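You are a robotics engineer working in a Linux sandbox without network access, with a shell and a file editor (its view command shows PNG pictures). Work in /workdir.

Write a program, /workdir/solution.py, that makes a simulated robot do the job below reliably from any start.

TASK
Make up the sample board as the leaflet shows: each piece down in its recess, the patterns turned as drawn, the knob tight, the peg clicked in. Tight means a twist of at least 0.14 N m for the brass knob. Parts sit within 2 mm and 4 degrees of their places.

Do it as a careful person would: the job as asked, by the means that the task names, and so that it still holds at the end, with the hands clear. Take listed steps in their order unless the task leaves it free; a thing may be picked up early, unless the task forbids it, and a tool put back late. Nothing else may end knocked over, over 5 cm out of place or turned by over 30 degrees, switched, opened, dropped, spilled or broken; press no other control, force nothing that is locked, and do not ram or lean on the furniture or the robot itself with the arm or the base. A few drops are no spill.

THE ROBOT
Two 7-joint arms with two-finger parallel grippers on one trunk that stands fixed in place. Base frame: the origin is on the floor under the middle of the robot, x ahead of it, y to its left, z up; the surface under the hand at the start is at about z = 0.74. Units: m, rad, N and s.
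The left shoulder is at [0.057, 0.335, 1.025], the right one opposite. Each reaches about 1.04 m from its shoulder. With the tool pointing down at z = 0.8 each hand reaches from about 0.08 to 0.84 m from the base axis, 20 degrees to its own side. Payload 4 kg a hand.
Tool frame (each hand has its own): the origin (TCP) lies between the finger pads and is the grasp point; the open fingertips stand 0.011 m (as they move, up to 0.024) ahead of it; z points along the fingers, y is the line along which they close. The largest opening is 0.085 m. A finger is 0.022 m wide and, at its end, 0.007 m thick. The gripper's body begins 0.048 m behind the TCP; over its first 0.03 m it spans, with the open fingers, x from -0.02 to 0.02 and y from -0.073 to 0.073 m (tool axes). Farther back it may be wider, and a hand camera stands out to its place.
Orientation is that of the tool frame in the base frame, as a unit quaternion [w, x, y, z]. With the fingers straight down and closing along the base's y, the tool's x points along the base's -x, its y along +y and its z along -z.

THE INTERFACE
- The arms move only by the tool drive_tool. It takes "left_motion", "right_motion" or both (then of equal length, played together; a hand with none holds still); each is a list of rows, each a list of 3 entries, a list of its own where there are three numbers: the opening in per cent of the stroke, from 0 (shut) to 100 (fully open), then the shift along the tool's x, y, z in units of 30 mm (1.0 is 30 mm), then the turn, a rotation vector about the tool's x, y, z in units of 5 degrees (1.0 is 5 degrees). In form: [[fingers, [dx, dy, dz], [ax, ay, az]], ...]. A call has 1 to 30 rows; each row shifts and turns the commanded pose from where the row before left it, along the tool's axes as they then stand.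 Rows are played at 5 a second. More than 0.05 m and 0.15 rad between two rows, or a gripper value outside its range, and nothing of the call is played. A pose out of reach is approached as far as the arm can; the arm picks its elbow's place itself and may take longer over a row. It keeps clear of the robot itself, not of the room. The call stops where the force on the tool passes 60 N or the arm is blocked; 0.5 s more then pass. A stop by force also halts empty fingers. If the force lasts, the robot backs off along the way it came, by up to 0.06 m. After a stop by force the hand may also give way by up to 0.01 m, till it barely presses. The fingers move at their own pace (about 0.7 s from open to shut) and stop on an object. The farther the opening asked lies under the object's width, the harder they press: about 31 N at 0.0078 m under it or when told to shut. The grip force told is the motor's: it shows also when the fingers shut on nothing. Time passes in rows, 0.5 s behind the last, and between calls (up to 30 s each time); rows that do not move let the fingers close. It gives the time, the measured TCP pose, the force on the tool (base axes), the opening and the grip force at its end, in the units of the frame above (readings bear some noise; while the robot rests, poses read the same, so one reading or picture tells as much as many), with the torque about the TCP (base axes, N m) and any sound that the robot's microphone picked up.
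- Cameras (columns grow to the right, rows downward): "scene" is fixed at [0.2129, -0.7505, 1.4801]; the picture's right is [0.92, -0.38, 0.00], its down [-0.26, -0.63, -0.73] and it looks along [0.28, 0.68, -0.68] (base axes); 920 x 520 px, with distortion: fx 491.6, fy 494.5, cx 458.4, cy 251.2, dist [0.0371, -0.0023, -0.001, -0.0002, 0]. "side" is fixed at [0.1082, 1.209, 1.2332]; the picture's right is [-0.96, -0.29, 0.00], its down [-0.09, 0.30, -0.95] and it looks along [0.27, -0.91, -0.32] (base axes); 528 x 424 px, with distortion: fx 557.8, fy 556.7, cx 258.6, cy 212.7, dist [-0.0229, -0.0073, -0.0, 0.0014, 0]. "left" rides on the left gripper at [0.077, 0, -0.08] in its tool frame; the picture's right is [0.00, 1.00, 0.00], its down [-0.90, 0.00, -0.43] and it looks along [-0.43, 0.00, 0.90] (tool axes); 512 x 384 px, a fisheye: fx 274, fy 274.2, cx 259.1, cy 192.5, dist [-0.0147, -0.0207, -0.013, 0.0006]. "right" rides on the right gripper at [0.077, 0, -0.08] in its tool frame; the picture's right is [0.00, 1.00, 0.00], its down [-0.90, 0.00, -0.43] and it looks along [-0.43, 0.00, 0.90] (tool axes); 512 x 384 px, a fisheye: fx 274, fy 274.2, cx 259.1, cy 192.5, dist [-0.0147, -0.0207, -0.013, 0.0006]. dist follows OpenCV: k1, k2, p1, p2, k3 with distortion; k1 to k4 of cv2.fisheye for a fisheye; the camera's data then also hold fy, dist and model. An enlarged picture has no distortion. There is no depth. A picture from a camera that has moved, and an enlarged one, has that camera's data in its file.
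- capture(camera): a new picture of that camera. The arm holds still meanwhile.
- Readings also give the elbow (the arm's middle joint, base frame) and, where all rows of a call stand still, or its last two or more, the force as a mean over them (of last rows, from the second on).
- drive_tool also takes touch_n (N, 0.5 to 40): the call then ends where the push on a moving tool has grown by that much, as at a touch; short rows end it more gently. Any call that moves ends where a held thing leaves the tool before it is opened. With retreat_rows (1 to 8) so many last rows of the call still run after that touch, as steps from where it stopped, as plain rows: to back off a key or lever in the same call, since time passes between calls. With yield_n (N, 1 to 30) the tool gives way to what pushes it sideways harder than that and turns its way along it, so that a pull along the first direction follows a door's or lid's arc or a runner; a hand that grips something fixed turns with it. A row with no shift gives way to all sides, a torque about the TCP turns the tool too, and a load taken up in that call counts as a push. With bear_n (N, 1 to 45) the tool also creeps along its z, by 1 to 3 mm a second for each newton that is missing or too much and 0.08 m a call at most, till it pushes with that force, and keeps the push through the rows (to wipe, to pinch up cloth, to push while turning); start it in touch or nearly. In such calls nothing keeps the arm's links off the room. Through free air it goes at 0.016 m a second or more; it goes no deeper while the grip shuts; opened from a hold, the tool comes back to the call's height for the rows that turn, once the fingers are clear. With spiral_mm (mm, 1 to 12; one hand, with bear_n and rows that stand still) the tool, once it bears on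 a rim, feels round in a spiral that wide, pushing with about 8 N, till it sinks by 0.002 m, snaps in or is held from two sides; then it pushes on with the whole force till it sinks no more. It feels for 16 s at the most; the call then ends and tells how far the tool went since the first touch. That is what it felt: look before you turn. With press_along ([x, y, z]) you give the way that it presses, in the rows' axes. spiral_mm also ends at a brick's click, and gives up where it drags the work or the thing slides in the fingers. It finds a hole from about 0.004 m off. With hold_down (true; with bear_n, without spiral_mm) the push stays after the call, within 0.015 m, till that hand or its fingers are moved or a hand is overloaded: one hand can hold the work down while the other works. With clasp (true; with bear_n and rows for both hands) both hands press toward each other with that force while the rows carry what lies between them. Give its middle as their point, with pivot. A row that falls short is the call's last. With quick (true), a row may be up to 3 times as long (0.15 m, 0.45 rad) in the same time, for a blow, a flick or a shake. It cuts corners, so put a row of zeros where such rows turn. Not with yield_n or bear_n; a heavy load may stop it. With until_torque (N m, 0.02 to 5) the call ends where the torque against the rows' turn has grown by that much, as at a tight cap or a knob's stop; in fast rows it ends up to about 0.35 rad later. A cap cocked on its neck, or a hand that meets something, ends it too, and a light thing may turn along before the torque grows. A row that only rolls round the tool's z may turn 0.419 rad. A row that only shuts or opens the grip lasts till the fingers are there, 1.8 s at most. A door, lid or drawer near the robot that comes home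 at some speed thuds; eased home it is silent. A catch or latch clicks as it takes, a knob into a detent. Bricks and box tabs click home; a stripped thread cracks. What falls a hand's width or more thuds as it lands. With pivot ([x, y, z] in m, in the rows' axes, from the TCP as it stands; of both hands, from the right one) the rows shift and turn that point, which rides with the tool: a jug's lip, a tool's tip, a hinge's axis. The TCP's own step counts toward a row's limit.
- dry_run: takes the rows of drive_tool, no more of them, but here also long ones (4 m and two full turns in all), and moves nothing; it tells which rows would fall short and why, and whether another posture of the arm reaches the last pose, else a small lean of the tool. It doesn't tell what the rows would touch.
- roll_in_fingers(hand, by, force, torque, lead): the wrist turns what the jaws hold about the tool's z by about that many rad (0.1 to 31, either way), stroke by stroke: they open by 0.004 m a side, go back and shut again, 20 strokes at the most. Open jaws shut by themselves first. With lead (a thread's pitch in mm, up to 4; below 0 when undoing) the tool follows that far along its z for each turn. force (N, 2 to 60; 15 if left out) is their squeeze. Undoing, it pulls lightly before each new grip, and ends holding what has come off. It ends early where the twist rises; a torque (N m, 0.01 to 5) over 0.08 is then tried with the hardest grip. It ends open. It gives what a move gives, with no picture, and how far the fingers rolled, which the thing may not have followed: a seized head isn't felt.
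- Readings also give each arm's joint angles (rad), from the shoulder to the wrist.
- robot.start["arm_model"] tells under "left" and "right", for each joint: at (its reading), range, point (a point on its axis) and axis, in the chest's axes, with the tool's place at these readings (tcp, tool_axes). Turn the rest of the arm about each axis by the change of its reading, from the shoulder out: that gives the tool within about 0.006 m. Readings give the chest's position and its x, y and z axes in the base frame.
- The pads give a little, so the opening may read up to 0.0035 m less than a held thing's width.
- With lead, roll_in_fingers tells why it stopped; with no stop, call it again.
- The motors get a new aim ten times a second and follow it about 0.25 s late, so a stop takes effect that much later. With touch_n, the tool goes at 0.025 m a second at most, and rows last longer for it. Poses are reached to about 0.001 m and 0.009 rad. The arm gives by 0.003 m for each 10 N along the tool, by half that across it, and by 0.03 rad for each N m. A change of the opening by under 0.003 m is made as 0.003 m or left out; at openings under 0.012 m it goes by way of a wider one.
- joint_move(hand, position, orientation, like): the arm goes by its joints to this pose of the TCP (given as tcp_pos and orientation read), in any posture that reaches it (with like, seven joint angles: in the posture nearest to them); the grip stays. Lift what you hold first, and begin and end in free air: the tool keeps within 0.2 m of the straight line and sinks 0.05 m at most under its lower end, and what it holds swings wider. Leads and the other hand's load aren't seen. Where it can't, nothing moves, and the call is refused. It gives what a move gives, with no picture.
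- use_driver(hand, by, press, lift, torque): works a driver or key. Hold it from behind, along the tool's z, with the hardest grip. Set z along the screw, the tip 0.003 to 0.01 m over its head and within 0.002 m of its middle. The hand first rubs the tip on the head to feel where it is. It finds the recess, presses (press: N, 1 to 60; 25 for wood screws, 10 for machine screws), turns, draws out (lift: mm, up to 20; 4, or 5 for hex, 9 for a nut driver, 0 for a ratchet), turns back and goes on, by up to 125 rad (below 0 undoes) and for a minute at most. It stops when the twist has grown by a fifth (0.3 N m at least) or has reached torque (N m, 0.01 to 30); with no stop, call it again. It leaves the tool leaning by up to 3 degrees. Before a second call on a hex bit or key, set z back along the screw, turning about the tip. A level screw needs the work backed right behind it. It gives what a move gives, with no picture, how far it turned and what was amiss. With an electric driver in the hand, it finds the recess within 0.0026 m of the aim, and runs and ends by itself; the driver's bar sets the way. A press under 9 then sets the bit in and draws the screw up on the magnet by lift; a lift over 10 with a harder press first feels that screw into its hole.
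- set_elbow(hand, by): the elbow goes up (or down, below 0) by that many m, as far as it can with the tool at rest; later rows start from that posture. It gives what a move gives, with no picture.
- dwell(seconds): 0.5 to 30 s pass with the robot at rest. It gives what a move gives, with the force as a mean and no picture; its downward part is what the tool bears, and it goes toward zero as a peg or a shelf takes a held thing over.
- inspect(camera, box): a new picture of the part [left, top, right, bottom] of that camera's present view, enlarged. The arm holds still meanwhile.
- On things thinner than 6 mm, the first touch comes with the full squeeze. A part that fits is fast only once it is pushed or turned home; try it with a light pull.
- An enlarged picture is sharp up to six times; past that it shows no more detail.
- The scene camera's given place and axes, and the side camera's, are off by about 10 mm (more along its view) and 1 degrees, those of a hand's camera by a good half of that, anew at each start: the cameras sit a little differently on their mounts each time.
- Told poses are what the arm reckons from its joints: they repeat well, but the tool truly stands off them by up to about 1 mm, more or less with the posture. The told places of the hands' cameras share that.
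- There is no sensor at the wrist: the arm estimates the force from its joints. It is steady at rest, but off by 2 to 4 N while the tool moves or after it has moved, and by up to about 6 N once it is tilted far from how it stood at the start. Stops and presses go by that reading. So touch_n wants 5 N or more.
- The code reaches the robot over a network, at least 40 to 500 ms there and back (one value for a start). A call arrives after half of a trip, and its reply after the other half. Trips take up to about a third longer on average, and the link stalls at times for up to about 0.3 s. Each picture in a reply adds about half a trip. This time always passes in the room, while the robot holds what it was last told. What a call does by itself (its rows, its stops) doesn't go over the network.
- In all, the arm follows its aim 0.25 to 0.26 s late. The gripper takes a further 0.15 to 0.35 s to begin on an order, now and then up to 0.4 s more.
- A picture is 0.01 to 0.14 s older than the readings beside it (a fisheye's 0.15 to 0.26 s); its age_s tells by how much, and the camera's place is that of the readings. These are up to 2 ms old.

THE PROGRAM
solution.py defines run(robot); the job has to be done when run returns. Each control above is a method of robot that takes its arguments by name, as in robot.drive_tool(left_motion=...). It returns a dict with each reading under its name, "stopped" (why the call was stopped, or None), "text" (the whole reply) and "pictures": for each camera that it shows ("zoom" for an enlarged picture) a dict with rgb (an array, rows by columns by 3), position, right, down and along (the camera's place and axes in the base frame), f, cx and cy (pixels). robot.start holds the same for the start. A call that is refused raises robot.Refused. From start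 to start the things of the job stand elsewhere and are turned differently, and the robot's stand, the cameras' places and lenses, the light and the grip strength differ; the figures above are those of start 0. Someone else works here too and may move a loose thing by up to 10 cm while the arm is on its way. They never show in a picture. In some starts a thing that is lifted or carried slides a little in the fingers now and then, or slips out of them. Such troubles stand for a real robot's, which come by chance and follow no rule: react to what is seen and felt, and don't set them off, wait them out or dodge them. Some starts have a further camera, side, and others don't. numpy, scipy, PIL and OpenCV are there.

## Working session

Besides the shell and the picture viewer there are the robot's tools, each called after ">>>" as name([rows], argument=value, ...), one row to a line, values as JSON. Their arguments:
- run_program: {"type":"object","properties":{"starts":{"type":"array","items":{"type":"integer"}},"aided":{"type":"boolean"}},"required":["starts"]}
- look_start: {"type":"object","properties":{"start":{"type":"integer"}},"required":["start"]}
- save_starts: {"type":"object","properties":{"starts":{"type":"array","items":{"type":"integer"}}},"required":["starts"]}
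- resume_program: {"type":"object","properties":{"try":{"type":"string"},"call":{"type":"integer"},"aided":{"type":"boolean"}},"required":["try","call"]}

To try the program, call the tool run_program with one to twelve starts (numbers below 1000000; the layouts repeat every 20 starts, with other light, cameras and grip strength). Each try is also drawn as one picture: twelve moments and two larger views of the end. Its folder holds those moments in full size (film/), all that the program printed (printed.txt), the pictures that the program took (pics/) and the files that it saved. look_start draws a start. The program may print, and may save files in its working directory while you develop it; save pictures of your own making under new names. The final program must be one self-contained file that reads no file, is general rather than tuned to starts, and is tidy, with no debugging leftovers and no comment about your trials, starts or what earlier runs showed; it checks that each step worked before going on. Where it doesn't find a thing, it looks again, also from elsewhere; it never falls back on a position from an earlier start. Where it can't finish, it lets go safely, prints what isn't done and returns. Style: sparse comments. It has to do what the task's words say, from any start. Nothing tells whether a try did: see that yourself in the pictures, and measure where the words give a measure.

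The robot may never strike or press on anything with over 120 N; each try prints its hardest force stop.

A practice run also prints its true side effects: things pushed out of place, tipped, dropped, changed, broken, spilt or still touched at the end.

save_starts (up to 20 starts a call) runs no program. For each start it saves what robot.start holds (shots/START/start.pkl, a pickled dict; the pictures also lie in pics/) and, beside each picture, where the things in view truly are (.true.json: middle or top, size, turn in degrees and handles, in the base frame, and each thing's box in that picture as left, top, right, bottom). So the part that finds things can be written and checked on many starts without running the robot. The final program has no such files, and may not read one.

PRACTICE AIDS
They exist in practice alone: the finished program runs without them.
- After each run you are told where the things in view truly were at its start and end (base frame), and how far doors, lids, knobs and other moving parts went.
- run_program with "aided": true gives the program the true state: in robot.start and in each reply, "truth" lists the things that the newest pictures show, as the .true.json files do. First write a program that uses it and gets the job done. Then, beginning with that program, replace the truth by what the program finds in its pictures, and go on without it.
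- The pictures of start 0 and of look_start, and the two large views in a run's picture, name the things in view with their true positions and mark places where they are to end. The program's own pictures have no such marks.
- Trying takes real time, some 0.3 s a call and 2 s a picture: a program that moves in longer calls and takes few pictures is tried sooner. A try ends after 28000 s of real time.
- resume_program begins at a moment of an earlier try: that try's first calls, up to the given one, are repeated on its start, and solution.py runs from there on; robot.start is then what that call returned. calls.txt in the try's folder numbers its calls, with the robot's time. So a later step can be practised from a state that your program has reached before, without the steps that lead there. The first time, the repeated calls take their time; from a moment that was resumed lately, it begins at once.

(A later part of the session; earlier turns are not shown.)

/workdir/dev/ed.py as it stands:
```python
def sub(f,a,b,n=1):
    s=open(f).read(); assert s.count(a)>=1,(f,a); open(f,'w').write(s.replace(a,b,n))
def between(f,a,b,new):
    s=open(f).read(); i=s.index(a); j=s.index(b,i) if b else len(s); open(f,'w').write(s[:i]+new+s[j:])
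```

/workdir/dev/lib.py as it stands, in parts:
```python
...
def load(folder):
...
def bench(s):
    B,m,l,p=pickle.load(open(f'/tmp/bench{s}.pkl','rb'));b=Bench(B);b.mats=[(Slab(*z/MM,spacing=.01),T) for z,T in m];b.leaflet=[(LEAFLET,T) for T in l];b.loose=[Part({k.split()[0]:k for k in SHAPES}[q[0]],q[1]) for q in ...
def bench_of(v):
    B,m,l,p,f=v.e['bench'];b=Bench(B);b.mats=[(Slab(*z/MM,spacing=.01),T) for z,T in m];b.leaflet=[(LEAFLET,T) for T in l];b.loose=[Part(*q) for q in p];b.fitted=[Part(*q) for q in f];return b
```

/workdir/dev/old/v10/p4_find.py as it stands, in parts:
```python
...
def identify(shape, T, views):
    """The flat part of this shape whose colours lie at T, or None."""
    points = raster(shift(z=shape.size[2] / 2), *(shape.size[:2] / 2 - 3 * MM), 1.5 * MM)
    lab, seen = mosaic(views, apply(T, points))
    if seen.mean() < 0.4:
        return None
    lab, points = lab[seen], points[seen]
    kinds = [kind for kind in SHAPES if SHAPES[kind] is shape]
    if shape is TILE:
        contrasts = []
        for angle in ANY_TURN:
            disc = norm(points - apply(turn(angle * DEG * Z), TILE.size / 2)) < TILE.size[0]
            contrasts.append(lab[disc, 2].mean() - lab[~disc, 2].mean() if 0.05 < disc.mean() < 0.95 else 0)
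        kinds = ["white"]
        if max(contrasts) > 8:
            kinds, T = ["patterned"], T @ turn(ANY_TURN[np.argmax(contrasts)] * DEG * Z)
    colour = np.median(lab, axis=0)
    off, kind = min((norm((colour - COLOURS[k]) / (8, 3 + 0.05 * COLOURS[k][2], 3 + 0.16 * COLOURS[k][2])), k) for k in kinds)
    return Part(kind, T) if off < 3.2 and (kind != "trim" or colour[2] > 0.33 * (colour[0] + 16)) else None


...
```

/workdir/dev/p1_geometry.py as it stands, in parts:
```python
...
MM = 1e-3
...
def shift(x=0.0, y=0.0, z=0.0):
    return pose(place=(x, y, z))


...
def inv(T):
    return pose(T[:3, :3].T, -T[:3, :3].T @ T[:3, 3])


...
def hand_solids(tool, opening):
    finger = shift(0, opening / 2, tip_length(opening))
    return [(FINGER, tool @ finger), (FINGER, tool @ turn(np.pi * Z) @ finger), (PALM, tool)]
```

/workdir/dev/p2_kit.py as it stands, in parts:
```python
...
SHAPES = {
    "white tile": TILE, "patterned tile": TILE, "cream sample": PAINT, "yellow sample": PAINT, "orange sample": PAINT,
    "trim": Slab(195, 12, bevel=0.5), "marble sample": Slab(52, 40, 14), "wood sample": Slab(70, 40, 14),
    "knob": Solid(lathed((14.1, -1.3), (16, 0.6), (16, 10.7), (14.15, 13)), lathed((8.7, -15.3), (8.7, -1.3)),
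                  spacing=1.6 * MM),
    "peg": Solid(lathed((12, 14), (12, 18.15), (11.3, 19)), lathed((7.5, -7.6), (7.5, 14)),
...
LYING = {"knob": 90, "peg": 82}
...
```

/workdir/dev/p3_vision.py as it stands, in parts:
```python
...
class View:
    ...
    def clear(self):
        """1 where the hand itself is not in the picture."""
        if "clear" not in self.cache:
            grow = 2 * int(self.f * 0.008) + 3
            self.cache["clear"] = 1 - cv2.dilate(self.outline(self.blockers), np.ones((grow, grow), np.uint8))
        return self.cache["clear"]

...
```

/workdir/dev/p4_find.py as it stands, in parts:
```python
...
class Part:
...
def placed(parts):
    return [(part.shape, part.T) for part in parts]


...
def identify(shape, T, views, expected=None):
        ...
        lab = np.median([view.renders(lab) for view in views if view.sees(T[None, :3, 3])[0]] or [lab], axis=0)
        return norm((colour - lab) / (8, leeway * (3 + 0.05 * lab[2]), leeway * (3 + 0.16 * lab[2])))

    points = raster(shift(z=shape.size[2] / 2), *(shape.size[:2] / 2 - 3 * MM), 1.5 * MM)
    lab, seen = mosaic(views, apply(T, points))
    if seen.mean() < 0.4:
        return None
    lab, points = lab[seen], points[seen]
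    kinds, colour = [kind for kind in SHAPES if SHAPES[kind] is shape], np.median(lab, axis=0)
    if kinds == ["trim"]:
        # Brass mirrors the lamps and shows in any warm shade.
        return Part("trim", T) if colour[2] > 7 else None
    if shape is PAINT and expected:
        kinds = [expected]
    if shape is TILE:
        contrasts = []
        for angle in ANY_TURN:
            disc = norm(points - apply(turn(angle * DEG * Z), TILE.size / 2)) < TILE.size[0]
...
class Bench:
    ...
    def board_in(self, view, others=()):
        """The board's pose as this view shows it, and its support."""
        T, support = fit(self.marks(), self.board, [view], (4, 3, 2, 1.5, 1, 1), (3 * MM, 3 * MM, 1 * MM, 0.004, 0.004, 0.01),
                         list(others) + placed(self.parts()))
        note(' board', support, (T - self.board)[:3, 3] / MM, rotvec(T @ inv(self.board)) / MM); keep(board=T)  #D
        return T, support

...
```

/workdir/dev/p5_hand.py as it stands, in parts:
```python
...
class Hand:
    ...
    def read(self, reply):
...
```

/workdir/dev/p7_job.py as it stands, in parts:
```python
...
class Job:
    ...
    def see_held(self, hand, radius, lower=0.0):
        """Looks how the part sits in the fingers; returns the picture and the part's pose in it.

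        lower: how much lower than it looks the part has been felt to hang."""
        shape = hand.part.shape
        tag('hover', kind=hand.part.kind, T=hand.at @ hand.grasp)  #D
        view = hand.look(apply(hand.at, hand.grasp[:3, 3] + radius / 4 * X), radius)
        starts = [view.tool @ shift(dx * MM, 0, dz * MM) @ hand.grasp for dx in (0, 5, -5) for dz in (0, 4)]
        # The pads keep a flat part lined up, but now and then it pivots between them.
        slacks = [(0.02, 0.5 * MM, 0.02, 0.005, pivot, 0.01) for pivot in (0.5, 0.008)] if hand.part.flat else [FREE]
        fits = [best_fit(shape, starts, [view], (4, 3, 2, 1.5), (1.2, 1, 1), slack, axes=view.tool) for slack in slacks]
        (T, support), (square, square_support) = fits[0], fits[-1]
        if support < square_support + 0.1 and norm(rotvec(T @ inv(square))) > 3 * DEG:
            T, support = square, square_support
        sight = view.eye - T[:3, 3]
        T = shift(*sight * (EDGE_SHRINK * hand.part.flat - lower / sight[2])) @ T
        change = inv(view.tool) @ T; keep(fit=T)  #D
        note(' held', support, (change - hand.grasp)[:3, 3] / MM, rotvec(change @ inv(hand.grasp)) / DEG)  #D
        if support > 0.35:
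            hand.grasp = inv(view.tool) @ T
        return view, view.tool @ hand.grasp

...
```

View /tmp/a.png

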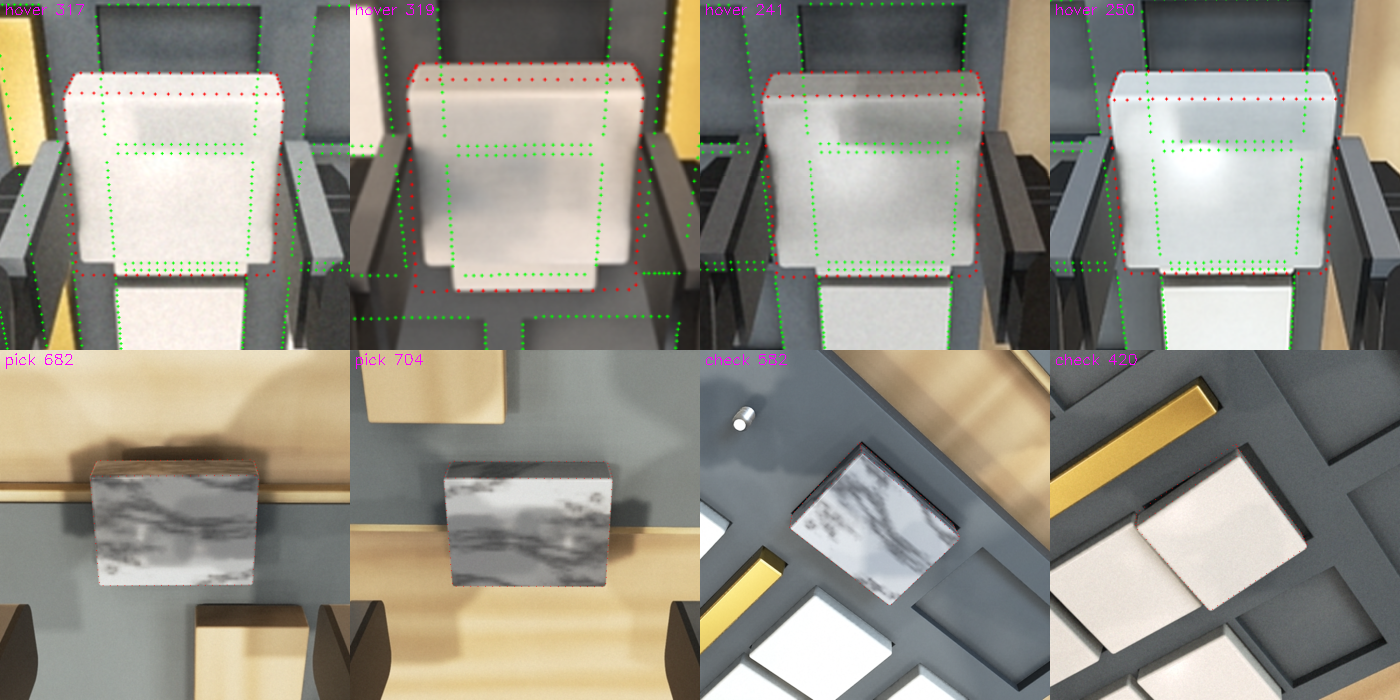

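```bash
cd /workdir/dev; export OMP_NUM_THREADS=1 OPENBLAS_NUM_THREADS=1; python3 - <<'E'
from ed import *
sub('p4_find.py','''    kinds, colour = [kind for kind in SHAPES if SHAPES[kind] is shape], np.median(lab, axis=0)
''','''    kinds = [kind for kind in SHAPES if SHAPES[kind] is shape]
    colour = np.percentile(lab, 85 if kinds == [expected] else 50, axis=0)
''')
sub('p7_job.py','''        starts = [view.tool @ shift(dx * MM''','''        # Against a fitted part, the held one's edges are lost.
        view.blockers += placed(self.bench.fitted) if hand.part.flat else []
        starts = [view.tool @ shift(dx * MM''')
E
cat > t61.py <<'E'
exec(open('lib.py').read())
import types
class H: pass
rows=[]
for d in sorted(glob.glob('../runs/02[01]_*'))[int(sys.argv[1])::2]:
    V,_=load(d)
    for v in V:
        e=v.e
        if e['tag']!='hover' or e['kind'] in LYING or e['time']>900 or 'board' not in e: continue
        out=[]
        for mask in (0,1):
            v.blockers=hand_solids(v.tool,e['opening']);v.cache.pop('clear',None)
            j=H();j.bench=bench_of(v);full=bench_of(v)
            if not mask: j.bench.fitted=[]
            h=H();h.part=Part(e['kind'],e['T']);h.at=v.tool;g=h.grasp=inv(v.tool)@e['T'];h.look=lambda *a:v
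            N=[];note=lambda *a:N.append(a)
            _,held=Job.see_held(j,h,.085);B,bs=full.board_in(v,[(h.part.shape,held)])
            out.append([N[0][1],N[0][2][0],N[0][2][2],N[0][3][1],bs,*(B-full.board)[:2,3]/MM])
        rows.append((d[-8:],round(e['time']),e['kind'],np.array(out)));v.cache.clear()
pickle.dump(rows,open('/tmp/held%s.pkl'%sys.argv[1],'wb'))
E
(python3 t61.py 0 & python3 t61.py 1; wait); python3 - <<'E'
import pickle,numpy as np
np.set_printoptions(precision=2,suppress=True,linewidth=170)
R=pickle.load(open('/tmp/held0.pkl','rb'))+pickle.load(open('/tmp/held1.pkl','rb'))
A=np.array([r[3] for r in R]);print(len(A),A.mean(0),A.std(0),A.min(0),sep='\n')
for r in R:
    d=abs(r[3][0]-r[3][1])
    if d[1]>.6 or d[2]>1.2 or d[3]>3 or max(d[5:])>.4: print(*r[:3],r[3][0,:4],r[3][1,:4],d[5:])
E
```

```text
311
[[ 0.86 -0.08 -0.23  0.38  0.91 -0.13  0.01]
 [ 0.89 -0.08 -0.18  0.67  0.91 -0.13  0.01]]
[[0.07 0.63 0.83 1.55 0.05 0.49 0.59]
 [0.05 0.61 0.76 0.99 0.05 0.49 0.59]]
[[  0.57  -2.04  -5.37 -10.69   0.61  -1.33  -1.82]
 [  0.57  -2.04  -5.37  -4.16   0.61  -1.33  -1.82]]
start124 241 white tile [ 0.84  0.51 -1.9  -5.97] [ 0.84  0.14 -0.33 -0.44] [0.01 0.  ]
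start126 244 white tile [ 0.82 -0.4  -0.5  -1.83] [ 0.88 -0.49  0.27  1.35] [0.   0.02]
start130 313 white tile [ 0.79  0.37 -1.3  -2.88] [ 0.91  0.27 -0.52  0.49] [0. 0.]
start130 318 white tile [ 0.8  -0.14  0.87  3.7 ] [ 0.83 -1.01  2.02  0.04] [0. 0.]
start130 339 white tile [ 0.84 -0.59 -0.37 -2.85] [ 0.92 -0.59  0.29  0.91] [0. 0.]
start130 344 white tile [0.74 0.07 0.58 3.94] [ 0.83  0.2  -0.38  0.  ] [0. 0.]
start130 550 patterned tile [ 0.76  0.93 -1.29 -0.11] [0.91 0.01 0.65 0.71] [0.03 0.03]
_start46 286 white tile [ 0.84 -0.02 -1.45 -4.4 ] [ 0.89 -0.18 -0.36  0.09] [0. 0.]
start121 284 white tile [ 0.84  0.13 -0.72 -3.88] [ 0.89 -0.23  0.9   1.71] [0.   0.01]
start121 313 white tile [ 0.83  0.04 -1.46 -3.11] [ 0.88 -0.06 -0.41  1.41] [0. 0.]
start121 319 white tile [  0.77   0.88  -2.58 -10.69] [ 0.85 -0.06 -0.02  0.  ] [0. 0.]
start121 346 white tile [ 0.84  0.2  -1.35 -2.9 ] [ 0.9   0.31 -0.63  1.68] [0. 0.]
start123 264 white tile [ 0.8  -0.26 -1.03 -0.14] [ 0.89 -0.76  0.23  0.55] [0. 0.]
start129 250 white tile [ 0.76  1.33 -3.05 -0.06] [ 0.92  0.18 -0.7   0.26] [0. 0.]
_start50 317 white tile [ 0.81  0.83 -2.48 -6.81] [ 0.88  0.43 -0.48  1.23] [0. 0.]
_start50 336 white tile [ 0.81  0.57 -2.39 -6.35] [ 0.88  0.33 -0.89  0.68] [0. 0.]
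_start50 359 white tile [ 0.78 -0.43 -0.41 -2.  ] [ 0.9  -0.61  0.57  1.45] [0. 0.]
_start50 380 white tile [ 0.81  0.81 -2.78 -6.72] [ 0.89  0.34 -0.72  0.83] [0.01 0.  ]
```

```bash
cd /workdir/dev && ls && cat build.sh && wc -l p*_*.py && cat sum.sh
```

```text
base.py
build.sh
cam.py
collect.py
debug.py
ed.py
fix0.pkl
head0.py
lib.py
mont.py
old
p1_geometry.py
p2_kit.py
p3_vision.py
p4_find.py
p5_hand.py
p6_plan.py
p7_job.py
show.py
sum.sh
t1.py
t10.py
t11.py
t12.py
t13.py
t14.py
t15.py
t16.py
t17.py
t18.py
t19.py
t2.py
t20.py
t21.py
t22.py
t23.py
t24.py
t25.py
t26.py
t27.py
t28.py
t29.py
t3.py
t30.py
t31.py
t32.py
t33.py
t34.py
t35.py
t36.py
t37.py
t38.py
t39.py
t4.py
t40.py
t41.py
t42.py
t43.py
t44.py
t45.py
t46.py
t47.py
t48.py
t49.py
t5.py
t50.py
t51.py
t52.py
t53.py
t54.py
t55.py
t56.py
t57.py
t58.py
t59.py
t6.py
t60.py
t61.py
t7.py
t8.py
t9.py
x1.py
x2.py
#!/bin/bash
cd /workdir/dev
if [ "$1" = final ]; then cat p[0-9]*_*.py | grep -v '#D$' > ../solution.py
else cat p[0-9]*_*.py debug.py > ../solution.py; echo "$1" >> ../solution.py; fi
python3 -m py_compile ../solution.py && wc -l ../solution.py; rm -rf ../__pycache__
  231 p1_geometry.py
   54 p2_kit.py
  201 p3_vision.py
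  386 p4_find.py
  214 p5_hand.py
  210 p6_plan.py
  485 p7_job.py
 1781 total
#!/bin/bash
# summary of notes of the runs given by a glob
for d in /workdir/runs/$1; do echo "== $(basename $d): $(tail -n 2 $d/printed.txt | tr '\n' ' ') touches $(grep -c ' touch .*\] \[' $d/notes.txt) seeks $(grep -c seek $d/notes.txt) seated $(grep -c seated $d/notes.txt)"
grep -E "TROUBLE|short|spiral|SET DOWN|pressed|missing \['" $d/notes.txt | cut -c1-${2:-130}; done
```

```bash
cd /workdir/dev && cat p1_geometry.py p2_kit.py p3_vision.py
```

```text
"""Makes up the sample board: finds the parts with the hand cameras and fits them step by step."""
import functools
import itertools

import cv2
import numpy as np
from scipy.linalg import block_diag
from scipy.optimize import least_squares
from scipy.spatial import ConvexHull
from scipy.spatial.transform import Rotation

MM = 1e-3
DEG = np.pi / 180
X, Y, Z = np.eye(3)


# ---------------------------------------------------------------- geometry

def pose(rotation=np.eye(3), place=(0, 0, 0)):
    T = np.eye(4)
    T[:3, :3], T[:3, 3] = rotation, place
    return T


def shift(x=0.0, y=0.0, z=0.0):
    return pose(place=(x, y, z))


def turn(vector):
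    return pose(cv2.Rodrigues(np.array(vector, float))[0])


def rotvec(T):
    return Rotation.from_matrix(T[:3, :3]).as_rotvec()


def inv(T):
    return pose(T[:3, :3].T, -T[:3, :3].T @ T[:3, 3])


def apply(T, points):
    return np.asarray(points) @ T[:3, :3].T + T[:3, 3]


def norm(v):
    return np.linalg.norm(v, axis=-1)


def unit(v):
    return v / (norm(v)[..., None] + 1e-12)


def wrap(angle, period=2 * np.pi):
    return (angle + period / 2) % period - period / 2


def heading(v):
    return np.arctan2(v[1], v[0])


def compass(angle):
    return np.array([np.cos(angle), np.sin(angle), 0.0])


def swing(a, b):
    """Shortest rotation vector that takes direction a to direction b."""
    axis = np.cross(a, b)
    return unit(axis) * np.arctan2(norm(axis), a @ b)


def tilt(T):
    return np.arccos(np.clip(T[2, 2], -1, 1))


def nudged(T, step):
    """T shifted by step[:3] and turned about its own origin by step[3:], in base axes."""
    return pose(turn(step[3:])[:3, :3] @ T[:3, :3], T[:3, 3] + step[:3])


def block(xs, ys, zs):
    return np.array(list(itertools.product(xs, ys, zs)), float) * MM


def slab(length, width, height):
    return block(*[(-s / 2, s / 2) for s in (length, width, height)])


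def lathed(*rings):
    angles = np.arange(28) * np.pi / 14
    return np.array([(r * np.cos(a), r * np.sin(a), z) for r, z in rings for a in angles]) * MM


class Solid:
    """A union of convex parts, with points sampled along their edges."""
    lit_outside = False

    def __init__(self, *parts, spacing=2.5 * MM):
        self.parts = parts
        self.corners = np.vstack(parts)
        self.size = np.ptp(self.corners, axis=0)
        self.planes, samples = [], []
        for index, vertices in enumerate(parts):
            hull = ConvexHull(vertices)
            self.planes.append(np.unique(hull.equations.round(6), axis=0))
            for a, neighbours in enumerate(hull.neighbors):
                for b in neighbours[neighbours > a]:
                    na, nb = hull.equations[[a, b], :3]
                    if na @ nb < 0.9999:
                        p, q = vertices[np.intersect1d(hull.simplices[a], hull.simplices[b])]
                        n = max(1, int(norm(q - p) / spacing))
                        samples += [np.r_[p + (q - p) * (k + 0.5) / n, unit(q - p), na, nb, index] for k in range(n)]
        self.points, self.tangents, self.na, self.nb, owner = np.split(np.array(samples), [3, 6, 9, 12], axis=1)
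        self.owner = owner.ravel()
        self.sharp = (self.na * self.nb).sum(1) < 0.8
        self.contours = [self]

    def hides(self, eye, points, owner=-1, margin=-0.05 * MM):
        """Which points lie behind the solid as seen from the eye (all in its own frame)."""
        hidden = np.zeros(len(points), bool)
        for index, planes in enumerate(self.planes):
            start = points @ planes[:, :3].T + planes[:, 3] - margin
            rate = (eye - points) @ planes[:, :3].T + 1e-12
            at = -start / rate
            enter = np.where(rate < 0, at, 0).max(1)
            leave = np.where(rate > 0, at, 1).min(1)
            hidden |= (enter < leave) & (owner != index)
        return hidden

    def edges(self, eye):
        ray = eye - self.points
        a, b = (ray * self.na).sum(1) > 0, (ray * self.nb).sum(1) > 0
        keep = np.flatnonzero((a != b) | (a & self.sharp))
        if len(self.parts) > 1:
            keep = keep[~self.hides(eye, self.points[keep], self.owner[keep])]
        return self.points[keep], self.tangents[keep]

    def distance(self, points):
        return np.min([(points @ p[:, :3].T + p[:, 3]).max(-1) for p in self.planes], axis=0)

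    def heights(self, T, points):
        """The height of the upper surface over or under each point; 0 where there is none."""
        tops = []
        for planes in self.planes:
            planes = planes @ inv(T)
            level = points[:, :2] @ planes[:, :2].T + planes[:, 3]
            top = (-level / planes[:, 2].clip(1e-9))[:, planes[:, 2] > 0.01].min(1)
            tops.append(np.where((level + top[:, None] * planes[:, 2]).max(1) < 1e-4, top, 0))
        return np.max(tops, axis=0)


class Slab(Solid):
    """A flat piece. A lit side face merges with its top in a picture, a shaded one with its shadow."""

    def __init__(self, length, width, height=12, bevel=0.25, spacing=2.4 * MM):
        super().__init__(slab(length - bevel, width - bevel, height), spacing=spacing)
        self.contours = [Contour(self, lit) for lit in itertools.product((0, 1), (0, 1), (1,))]


class Contour:
    """The line round those faces of a slab that are lit, given by the axes that they face along."""
    lit_outside = False

    def __init__(self, solid, lit):
        self.solid, self.lit = solid, lit

    def edges(self, eye):
        s = self.solid
        a, b = ((((eye - s.points) * n).sum(1) > 0) & (np.abs(n) @ self.lit > 0.5) for n in (s.na, s.nb))
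        return s.points[a != b], s.tangents[a != b]


class Rims:
    """The edges of rectangles in the plane z = 0, darker inside: of recesses, and the far ones of an outline."""
    lit_outside = True

    def __init__(self, recesses, outline=()):
        self.rectangles = np.array([*recesses, *outline]) * MM
        samples = []
        for index, (u, v, width, height) in enumerate(self.rectangles):
            corners = (u, v, 0) + np.array([(-1, -1, 0), (1, -1, 0), (1, 1, 0), (-1, 1, 0)]) * (width, height, 0) / 2
            for p, q in zip(corners, np.roll(corners, -1, axis=0)):
                along = np.linspace(0.08, 0.92, int(np.clip(norm(q - p) / (3 * MM), 8, 40)))
                samples += [np.r_[p + (q - p) * t, unit(q - p), index < len(recesses)] for t in along]
        self.points, self.tangents, self.inner = np.split(np.array(samples), [3, 6], axis=1)

    def edges(self, eye):
        keep = (self.inner.ravel() > 0) | (np.cross(self.points - eye, self.tangents)[:, 2] > 0)
        return self.points[keep], self.tangents[keep]

    def contain(self, points):
        return (np.abs(points[:, None, :2] - self.rectangles[:, :2]) < self.rectangles[:, 2:] / 2).all(2).any(1)


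def lowest(solids):
    return min(apply(T, solid.corners)[:, 2].min() for solid, T in solids)


def gap(these, those, enough=0.02):
    """The least distance between two lists of placed solids, counted up to `enough`."""
    least = enough
    for (a, A), (b, B) in itertools.product(these, those):
        T = inv(B) @ A
        corners = apply(T, a.corners)
        if np.maximum(corners.min(0) - b.corners.max(0), b.corners.min(0) - corners.max(0)).max() < least:
            least = min(least, b.distance(np.vstack([corners, apply(T, a.points)])).min(),
                        a.distance(apply(inv(T), b.points)).min())
    return least


# ---------------------------------------------------------------- the hand's shape

STROKE = 85 * MM
DOWN = turn(np.pi * Y)
MOUNT = pose(np.array([[0, 1, 0], [-0.90259, 0, -0.43051], [-0.43051, 0, 0.90259]]).T, (0.077, 0, -0.08))
FINGER = Solid(np.vstack([block((-11.5, 11.5), (-0.5, 7.5), (0.5,)), block((-11.5, 11.5), (-0.5, 13), (-19,)),
                          block((-11.5, 11.5), (-0.5, 16), (-38,))]),
               np.vstack([block((-14, 14), (3, 22), (-36,)), block((-20, 20), (1, 34), (-48, -62))]), spacing=4 * MM)
PALM = Solid(block((-21, 21), (-66, 66), (-48, -80)), lathed((38, -72), (48, -110), (48, -330)),
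             block((40, 102), (-28, 28), (-72, -145)), block((-58, -30), (-28, 28), (-78, -125)), spacing=15 * MM)


def tip_length(opening):
    """How far the fingertips stand ahead of the TCP; they swing on links."""
    return np.sqrt(0.0571 ** 2 - (opening / 2 - 0.0058) ** 2) - 0.033


def hand_solids(tool, opening):
    finger = shift(0, opening / 2, tip_length(opening))
    return [(FINGER, tool @ finger), (FINGER, tool @ turn(np.pi * Z) @ finger), (PALM, tool)]


# ---------------------------------------------------------------- the kit (mm; u right and v up in the leaflet's plan)

BOARD_HEIGHT, RECESS_DEPTH, MAT_HEIGHT, STUD_HEIGHT = 19 * MM, 5 * MM, 9 * MM, 12 * MM
# About this far over the board lies the top of a part that has come down on it or on another part.
STACKED = 17 * MM
BOARD = Solid(block((-143, 143), (-145, 145), (-19, 0)), spacing=5 * MM)
STUD = Solid(lathed((3, 0), (3, 11), (2, 12)), spacing=0.7 * MM)
LEAFLET = Slab(420, 297, 2, spacing=0.01)
TILE, PAINT = Slab(45, 45), Slab(60, 40)
SHAPES = {
    "white tile": TILE, "patterned tile": TILE, "cream sample": PAINT, "yellow sample": PAINT, "orange sample": PAINT,
    "trim": Slab(195, 12, bevel=0.5), "marble sample": Slab(52, 40, 14), "wood sample": Slab(70, 40, 14),
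    "knob": Solid(lathed((14.1, -1.3), (16, 0.6), (16, 10.7), (14.15, 13)), lathed((8.7, -15.3), (8.7, -1.3)),
                  spacing=1.6 * MM),
    "peg": Solid(lathed((12, 14), (12, 18.15), (11.3, 19)), lathed((7.5, -7.6), (7.5, 14)),
                 block((-7.75, 7.75), (-7.75, 7.75), (-19, -7.6)), spacing=1.6 * MM),
}
# Rounded edges make a flat part look this much smaller than it is.
EDGE_SHRINK = 0.0045
LYING = {"knob": 90, "peg": 82}
# Lab colours, once the picture is balanced so that the board has this grey.
BOARD_GREY = 94
COLOURS = {
    "white tile": (81, 2, 6), "patterned tile": (76, 0, 44), "marble sample": (68, 2, 3), "wood sample": (66, 6, 23),
    "cream sample": (78, 1, 16), "yellow sample": (75, -3, 59), "orange sample": (62, 16, 54),
}
BACKS = {TILE: (52, 20, 27), PAINT: (57, 7, 25)}
# The paints' green and blue, as shares of their red.
PAINTS = {"cream sample": (0.88, 0.65), "yellow sample": (0.78, 0.2), "orange sample": (0.61, 0.22)}
COLUMNS = (-105, -55, -5, 45)
RECESSES = (
    [(u, 103, 61.7, 41.7) for u in (-97, -30, 37)] + [(u, v, 46.7, 46.7) for v in (42, -48, -110) for u in COLUMNS]
    + [(-30, -3, 196.6, 13.7), (108, -22, 41.7, 53.7), (108, -97.5, 41.7, 71.7), (108, 103, 17.6, 17.6)]
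)
OUTLINE = [(0, 0, 286.4, 290.4)]
RIMS, SOCKET = Rims(RECESSES), Rims(RECESSES[-1:])
STUD_PLACE = shift(108.2 * MM, 42 * MM)
LANDMARKS = {"knob": (STUD, STUD_PLACE), "peg": (SOCKET, np.eye(4))}

# Over its seat: the height at which a part meets the rim, that under which it has entered, and the push (N).
FITS = {"flat": (RECESS_DEPTH, 2.7 * MM, 5), "knob": (STUD_HEIGHT, 9 * MM, 9), "peg": (RECESS_DEPTH, 3.4 * MM, 9)}
TIGHT = 0.22

# The leaflet's steps: kind, u, v and the allowed turns. A patterned tile's disc is centred on its corner (+x, +y).
ANY_TURN = (0, 90, 180, 270)
STEPS = (
    [("trim", -30, -3, (0, 180))] + [("white tile", u, v, ANY_TURN) for v in (-48, -110) for u in COLUMNS],
    [(kind, u, 103, (0, 180)) for kind, u in (("cream sample", -97), ("yellow sample", -30), ("orange sample", 37))]
    + [("patterned tile", u, 42, (angle,)) for u, angle in zip(COLUMNS, (270, 180, 0, 90))],
    [("marble sample", 108, -22, (90, 270)), ("wood sample", 108, -97.5, (90, 270)),
     ("knob", 108, 42, range(0, 360, 30)), ("peg", 108, 103, ANY_TURN)],
)


# ---------------------------------------------------------------- pictures

class View:
    """A picture, its camera, and the solids (the hand's own fingers) that stand in it."""

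    def __init__(self, picture, gain=1.0):
        axes = np.column_stack([picture[k] for k in ("right", "down", "along")])
        self.T = pose(Rotation.from_matrix(axes).as_matrix(), picture["position"])
        self.tool, self.blockers, self.gain = None, [], gain
        self.rgb = np.asarray(picture["rgb"], np.uint8)
        self.f = picture["f"]
        self.focal = np.array([self.f, picture.get("fy", self.f)])
        self.centre = np.array([picture["cx"], picture["cy"]])
        self.model, self.dist = picture.get("model"), picture.get("dist")
        self.extent = np.array(self.rgb.shape[1::-1])
        self.cache = {}

    @property
    def eye(self):
        return self.T[:3, 3]

    def pixels(self, local):
        """Pixels of points given in the camera's own frame."""
        xy, depth = local[..., :2], np.maximum(local[..., 2], 1e-4)
        radius = norm(xy) + 1e-12
        out = radius / depth
        if self.model == "fisheye":
            angle = np.arctan(out)
            out = np.where(angle < 1.0, angle * np.polyval([*self.dist[::-1], 1], angle ** 2), 9.0)
        elif self.model:
            out = out * np.polyval([self.dist[1], self.dist[0], 1], np.minimum(out, 1.5) ** 2)
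        return xy * (out / radius)[..., None] * self.focal + self.centre

    def project(self, points):
        return self.pixels((points - self.eye) @ self.T[:3, :3])

    def within(self, uv, margin=2):
        return ((uv > margin) & (uv < self.extent - 1 - margin)).all(-1)

    def outline(self, solids):
        mask = np.zeros(self.rgb.shape[:2], np.uint8)
        for solid, T in solids:
            for part in solid.parts:
                points = apply(T, part)
                if ((points - self.eye) @ self.T[:3, 2]).min() > 5 * MM:
                    hull = cv2.convexHull(np.round(self.project(points) * 4).astype(np.int32))
                    cv2.fillConvexPoly(mask, hull, 1, shift=2)
        return mask

    def clear(self):
        """1 where the hand itself is not in the picture."""
        if "clear" not in self.cache:
            grow = 2 * int(self.f * 0.008) + 3
            self.cache["clear"] = 1 - cv2.dilate(self.outline(self.blockers), np.ones((grow, grow), np.uint8))
        return self.cache["clear"]

    def sees(self, points):
        uv = self.project(points)
        return self.within(uv) & (sample(self.clear(), uv) > 0)

    def lab(self):
        if "lab" not in self.cache:
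            self.cache["lab"] = cv2.cvtColor(np.float32(self.rgb * self.gain / 255), cv2.COLOR_RGB2Lab)
        return self.cache["lab"]

    def renders(self, lab):
        """How a colour comes out in this picture, which may be overexposed."""
        rgb = cv2.cvtColor(np.float32([[lab]]), cv2.COLOR_Lab2RGB)
        return cv2.cvtColor(np.float32(np.minimum(rgb, self.gain)), cv2.COLOR_RGB2Lab)[0, 0]

    def gradients(self, level):
        """Channels: the colour gradient at twice its angle (2), and the lightness gradient (2)."""
        if level not in self.cache:
            blurred = cv2.GaussianBlur(self.lab(), (0, 0), 0.7 * 2 ** level)
            gx, gy = (cv2.Scharr(blurred, -1, a, 1 - a, scale=1.6 ** level / 32) for a in (1, 0))
            self.cache[level] = np.dstack([(gx * gx - gy * gy).sum(2), 2 * (gx * gy).sum(2), gx[..., 0], gy[..., 0]])
        return self.cache[level]


def sample(image, uv):
    grid = np.asarray(uv, np.float32).reshape(len(uv), -1, 2)
    return cv2.remap(image, grid, None, cv2.INTER_LINEAR).reshape(uv.shape[:-1] + image.shape[2:])


def raster(T, half_x, half_y, step):
    """Points of a grid in the plane z = 0 of T; rows run along its y, columns along its x."""
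    xs, ys = (np.arange(-round(h / step), round(h / step) + 1) * step for h in (half_x, half_y))
    return apply(T, np.dstack(np.meshgrid(xs, ys, [0.0])))


def mosaic(views, points):
    """The median colour of the points over the views, and whether each is seen at all."""
    layers = np.full((len(views),) + points.shape, np.inf, np.float32)
    for layer, view in zip(layers, views):
        seen = view.sees(points)
        layer[seen] = sample(view.lab(), view.project(points))[seen]
    count = np.isfinite(layers).sum(0)
    layers.sort(axis=0)
    middle = np.take_along_axis(layers, np.stack([np.maximum(count - 1, 0) // 2, count // 2]), 0).mean(0)
    return np.float32(np.where(count > 0, middle, 0)), count[..., 0] > 0


def match_edges(shape, T, view, reach, others):
    """Looks across each visible model edge for a picture edge: Jacobian rows, offsets (m), strengths (0 to 1)."""
    points, tangents = shape.edges(apply(inv(T), view.eye))
    points, tangents = apply(T, points), tangents @ T[:3, :3].T
    keep = view.sees(points) if len(points) else np.zeros(0, bool)
    for solid, place in others:
        back = inv(place)
        keep[keep] = ~solid.hides(apply(back, view.eye), apply(back, points[keep]), margin=reach)
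    points, tangents = points[keep], tangents[keep]
    if len(points) < 6:
        return np.zeros((0, 6)), np.zeros(0), np.zeros(0)
    across = np.cross(unit(points - view.eye), tangents)
    weight = norm(across)
    across = unit(across)
    uv = view.project(points)
    along = unit(view.project(points + 1e-4 * tangents) - uv)
    normal = along[:, ::-1] * (1, -1)
    scale = ((view.project(points + 1e-4 * across) - uv) * normal).sum(1) / 1e-4
    normal *= np.sign(scale)[:, None]
    scale = np.abs(scale) + 1e-6
    span = max(reach * np.median(scale), 2.5)
    steps = np.linspace(-span, span, 21)
    level = int(np.clip(np.log2(span / 5), 0, 2))
    g = sample(view.gradients(level), uv[:, None] + normal[:, None] * steps[:, None])
    nx, ny = normal[:, :1], normal[:, 1:]
    if shape.lit_outside:
        response = 4 * np.maximum(g[..., 2] * nx + g[..., 3] * ny, 0)
    else:
        response = np.sqrt(np.maximum(g[..., 0] * (nx * nx - ny * ny) + g[..., 1] * 2 * nx * ny, 0))
    before, middle, after = response[:, :-2], response[:, 1:-1], response[:, 2:]
    peaks = (middle >= before) * (middle > after) * middle
    best = (np.arange(len(points)), (peaks / (peaks + 10) * (1 - 0.5 * (steps[1:-1] / span) ** 2)).argmax(1))
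    strength = peaks ** 2 / (peaks ** 2 + 2.0 ** 2)
    bend = np.minimum(before[best] + after[best] - 2 * middle[best], -1e-6)
    found = steps[1:-1][best[1]] + np.clip((before[best] - after[best]) / (2 * bend), -0.5, 0.5) * span / 10
    jacobian = np.hstack([across, np.cross(points - T[:3, 3], across)])
    long_enough = weight > 0.3
    return jacobian[long_enough], (found / scale)[long_enough], strength[best][long_enough]


FREE = (0.02, 0.02, 0.02, 0.5, 0.5, 0.5)
RESTING = (0.02, 0.02, 1 * MM, 0.02, 0.02, 0.5)
LEVEL = (0.02, 0.02, 1e-5, 1e-4, 1e-4, 0.5)


def fit(shape, start, views, reaches, slack=FREE, others=(), axes=np.eye(4)):
    """Pulls a shape's edges onto the pictures' edges; returns its pose and the share of edges found.

    reaches: how far (mm) to look for an edge in each round.
    slack: how far the pose is expected to lie from start, along and about the given axes."""
    T, total, support = start, np.zeros(6 + 3 * len(views)), 0.0
    # Each picture may be off by a little, the more so the farther the shape lies from the hand.
    doubt = [1e-5 if len(views) == 1 else 0.3 * MM + 0.004 * norm(v.tool[:3, 3] - T[:3, 3]) for v in views]
    prior = np.diag(1 / np.r_[slack, np.repeat(doubt, 3)])
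    prior[:6, :6] = prior[:6, :6] @ np.kron(np.eye(2), axes[:3, :3].T)
    prior = prior.T @ prior
    for reach in np.array(reaches) * MM:
        matches = [match_edges(shape, shift(*off) @ T, v, reach, others) for v, off in zip(views, total[6:].reshape(-1, 3))]
        J, offset, strength = map(np.concatenate, zip(*matches))
        if len(offset) < 15:
            return start, 0.0
        J = np.hstack([J, block_diag(*[m[0][:, :3] for m in matches])])
        step = np.zeros(len(total))
        for width in (0.6 * reach, 0.35 * reach, 0.25 * reach):
            w = strength / (1 + ((offset - J @ step) / width) ** 2) ** 2 / (3 * width) ** 2
            step = np.linalg.solve((J.T * w) @ J + prior, (J.T * w) @ offset - prior @ total)
        T, total = nudged(T, step[:6]), total + step
        support = np.mean(strength * np.exp(-0.5 * ((offset - J @ step) / max(0.6 * MM, 0.4 * reach)) ** 2))
    return T, support


def best_fit(shape, starts, views, rough=(6, 4, 3), fine=(2, 1.5, 1.2), slack=FREE, others=(), axes=None):
    """Fits each contour from every start and follows up the best few; returns a pose and its support."""
    def attempt(contour, T, reaches):
        along = turn(heading(T[:3, 0]) * Z) if axes is None else axes
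        narrow = np.minimum(slack, (1, 1, 1, 0.05 if shape.size[1] < 0.02 else 1, 1, 1))
        return (*fit(contour, T, views, reaches, narrow, others, along), contour)

    fits = sorted((attempt(contour, T, rough) for contour in shape.contours for T in starts), key=lambda f: -f[1])
    fits = [attempt(contour, T, fine) for T, _, contour in fits[:4]]
    rated = [(T, (2 * support + fit(shape, T, views, fine[-1:], (1e-5,) * 6, others)[1]) / 3) for T, support, _ in fits]
    return max(rated, key=lambda f: f[1])


def scan(shape, T, views, span):
    """Slides a shape level about T to where the pictures' edges follow it best; returns that pose and a score."""
    moves = raster(np.eye(4), span, span, 2 * MM).reshape(-1, 3)
    score = np.zeros(len(moves))
    for view in views:
        points, tangents = shape.edges(apply(inv(T), view.eye))
        uv, ahead = (view.project(apply(T, (points + step * tangents)[::3])) for step in (0, 1e-4))
        ax, ay = unit(ahead - uv).T
        level = int(np.clip(np.log2(2 * MM * view.f / norm(T[:3, 3] - view.eye)), 0, 3))
        g = sample(view.gradients(level), uv + (view.project(T[:3, 3] + moves) - view.project(T[:3, 3]))[:, None])
        response = np.sqrt(np.maximum(g[..., 0] * (ay * ay - ax * ax) - g[..., 1] * 2 * ax * ay, 0))
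        score += (response / (response + 2.5)).mean(1) / len(views)
    return shift(*moves[score.argmax()]) @ T, score.max()
```

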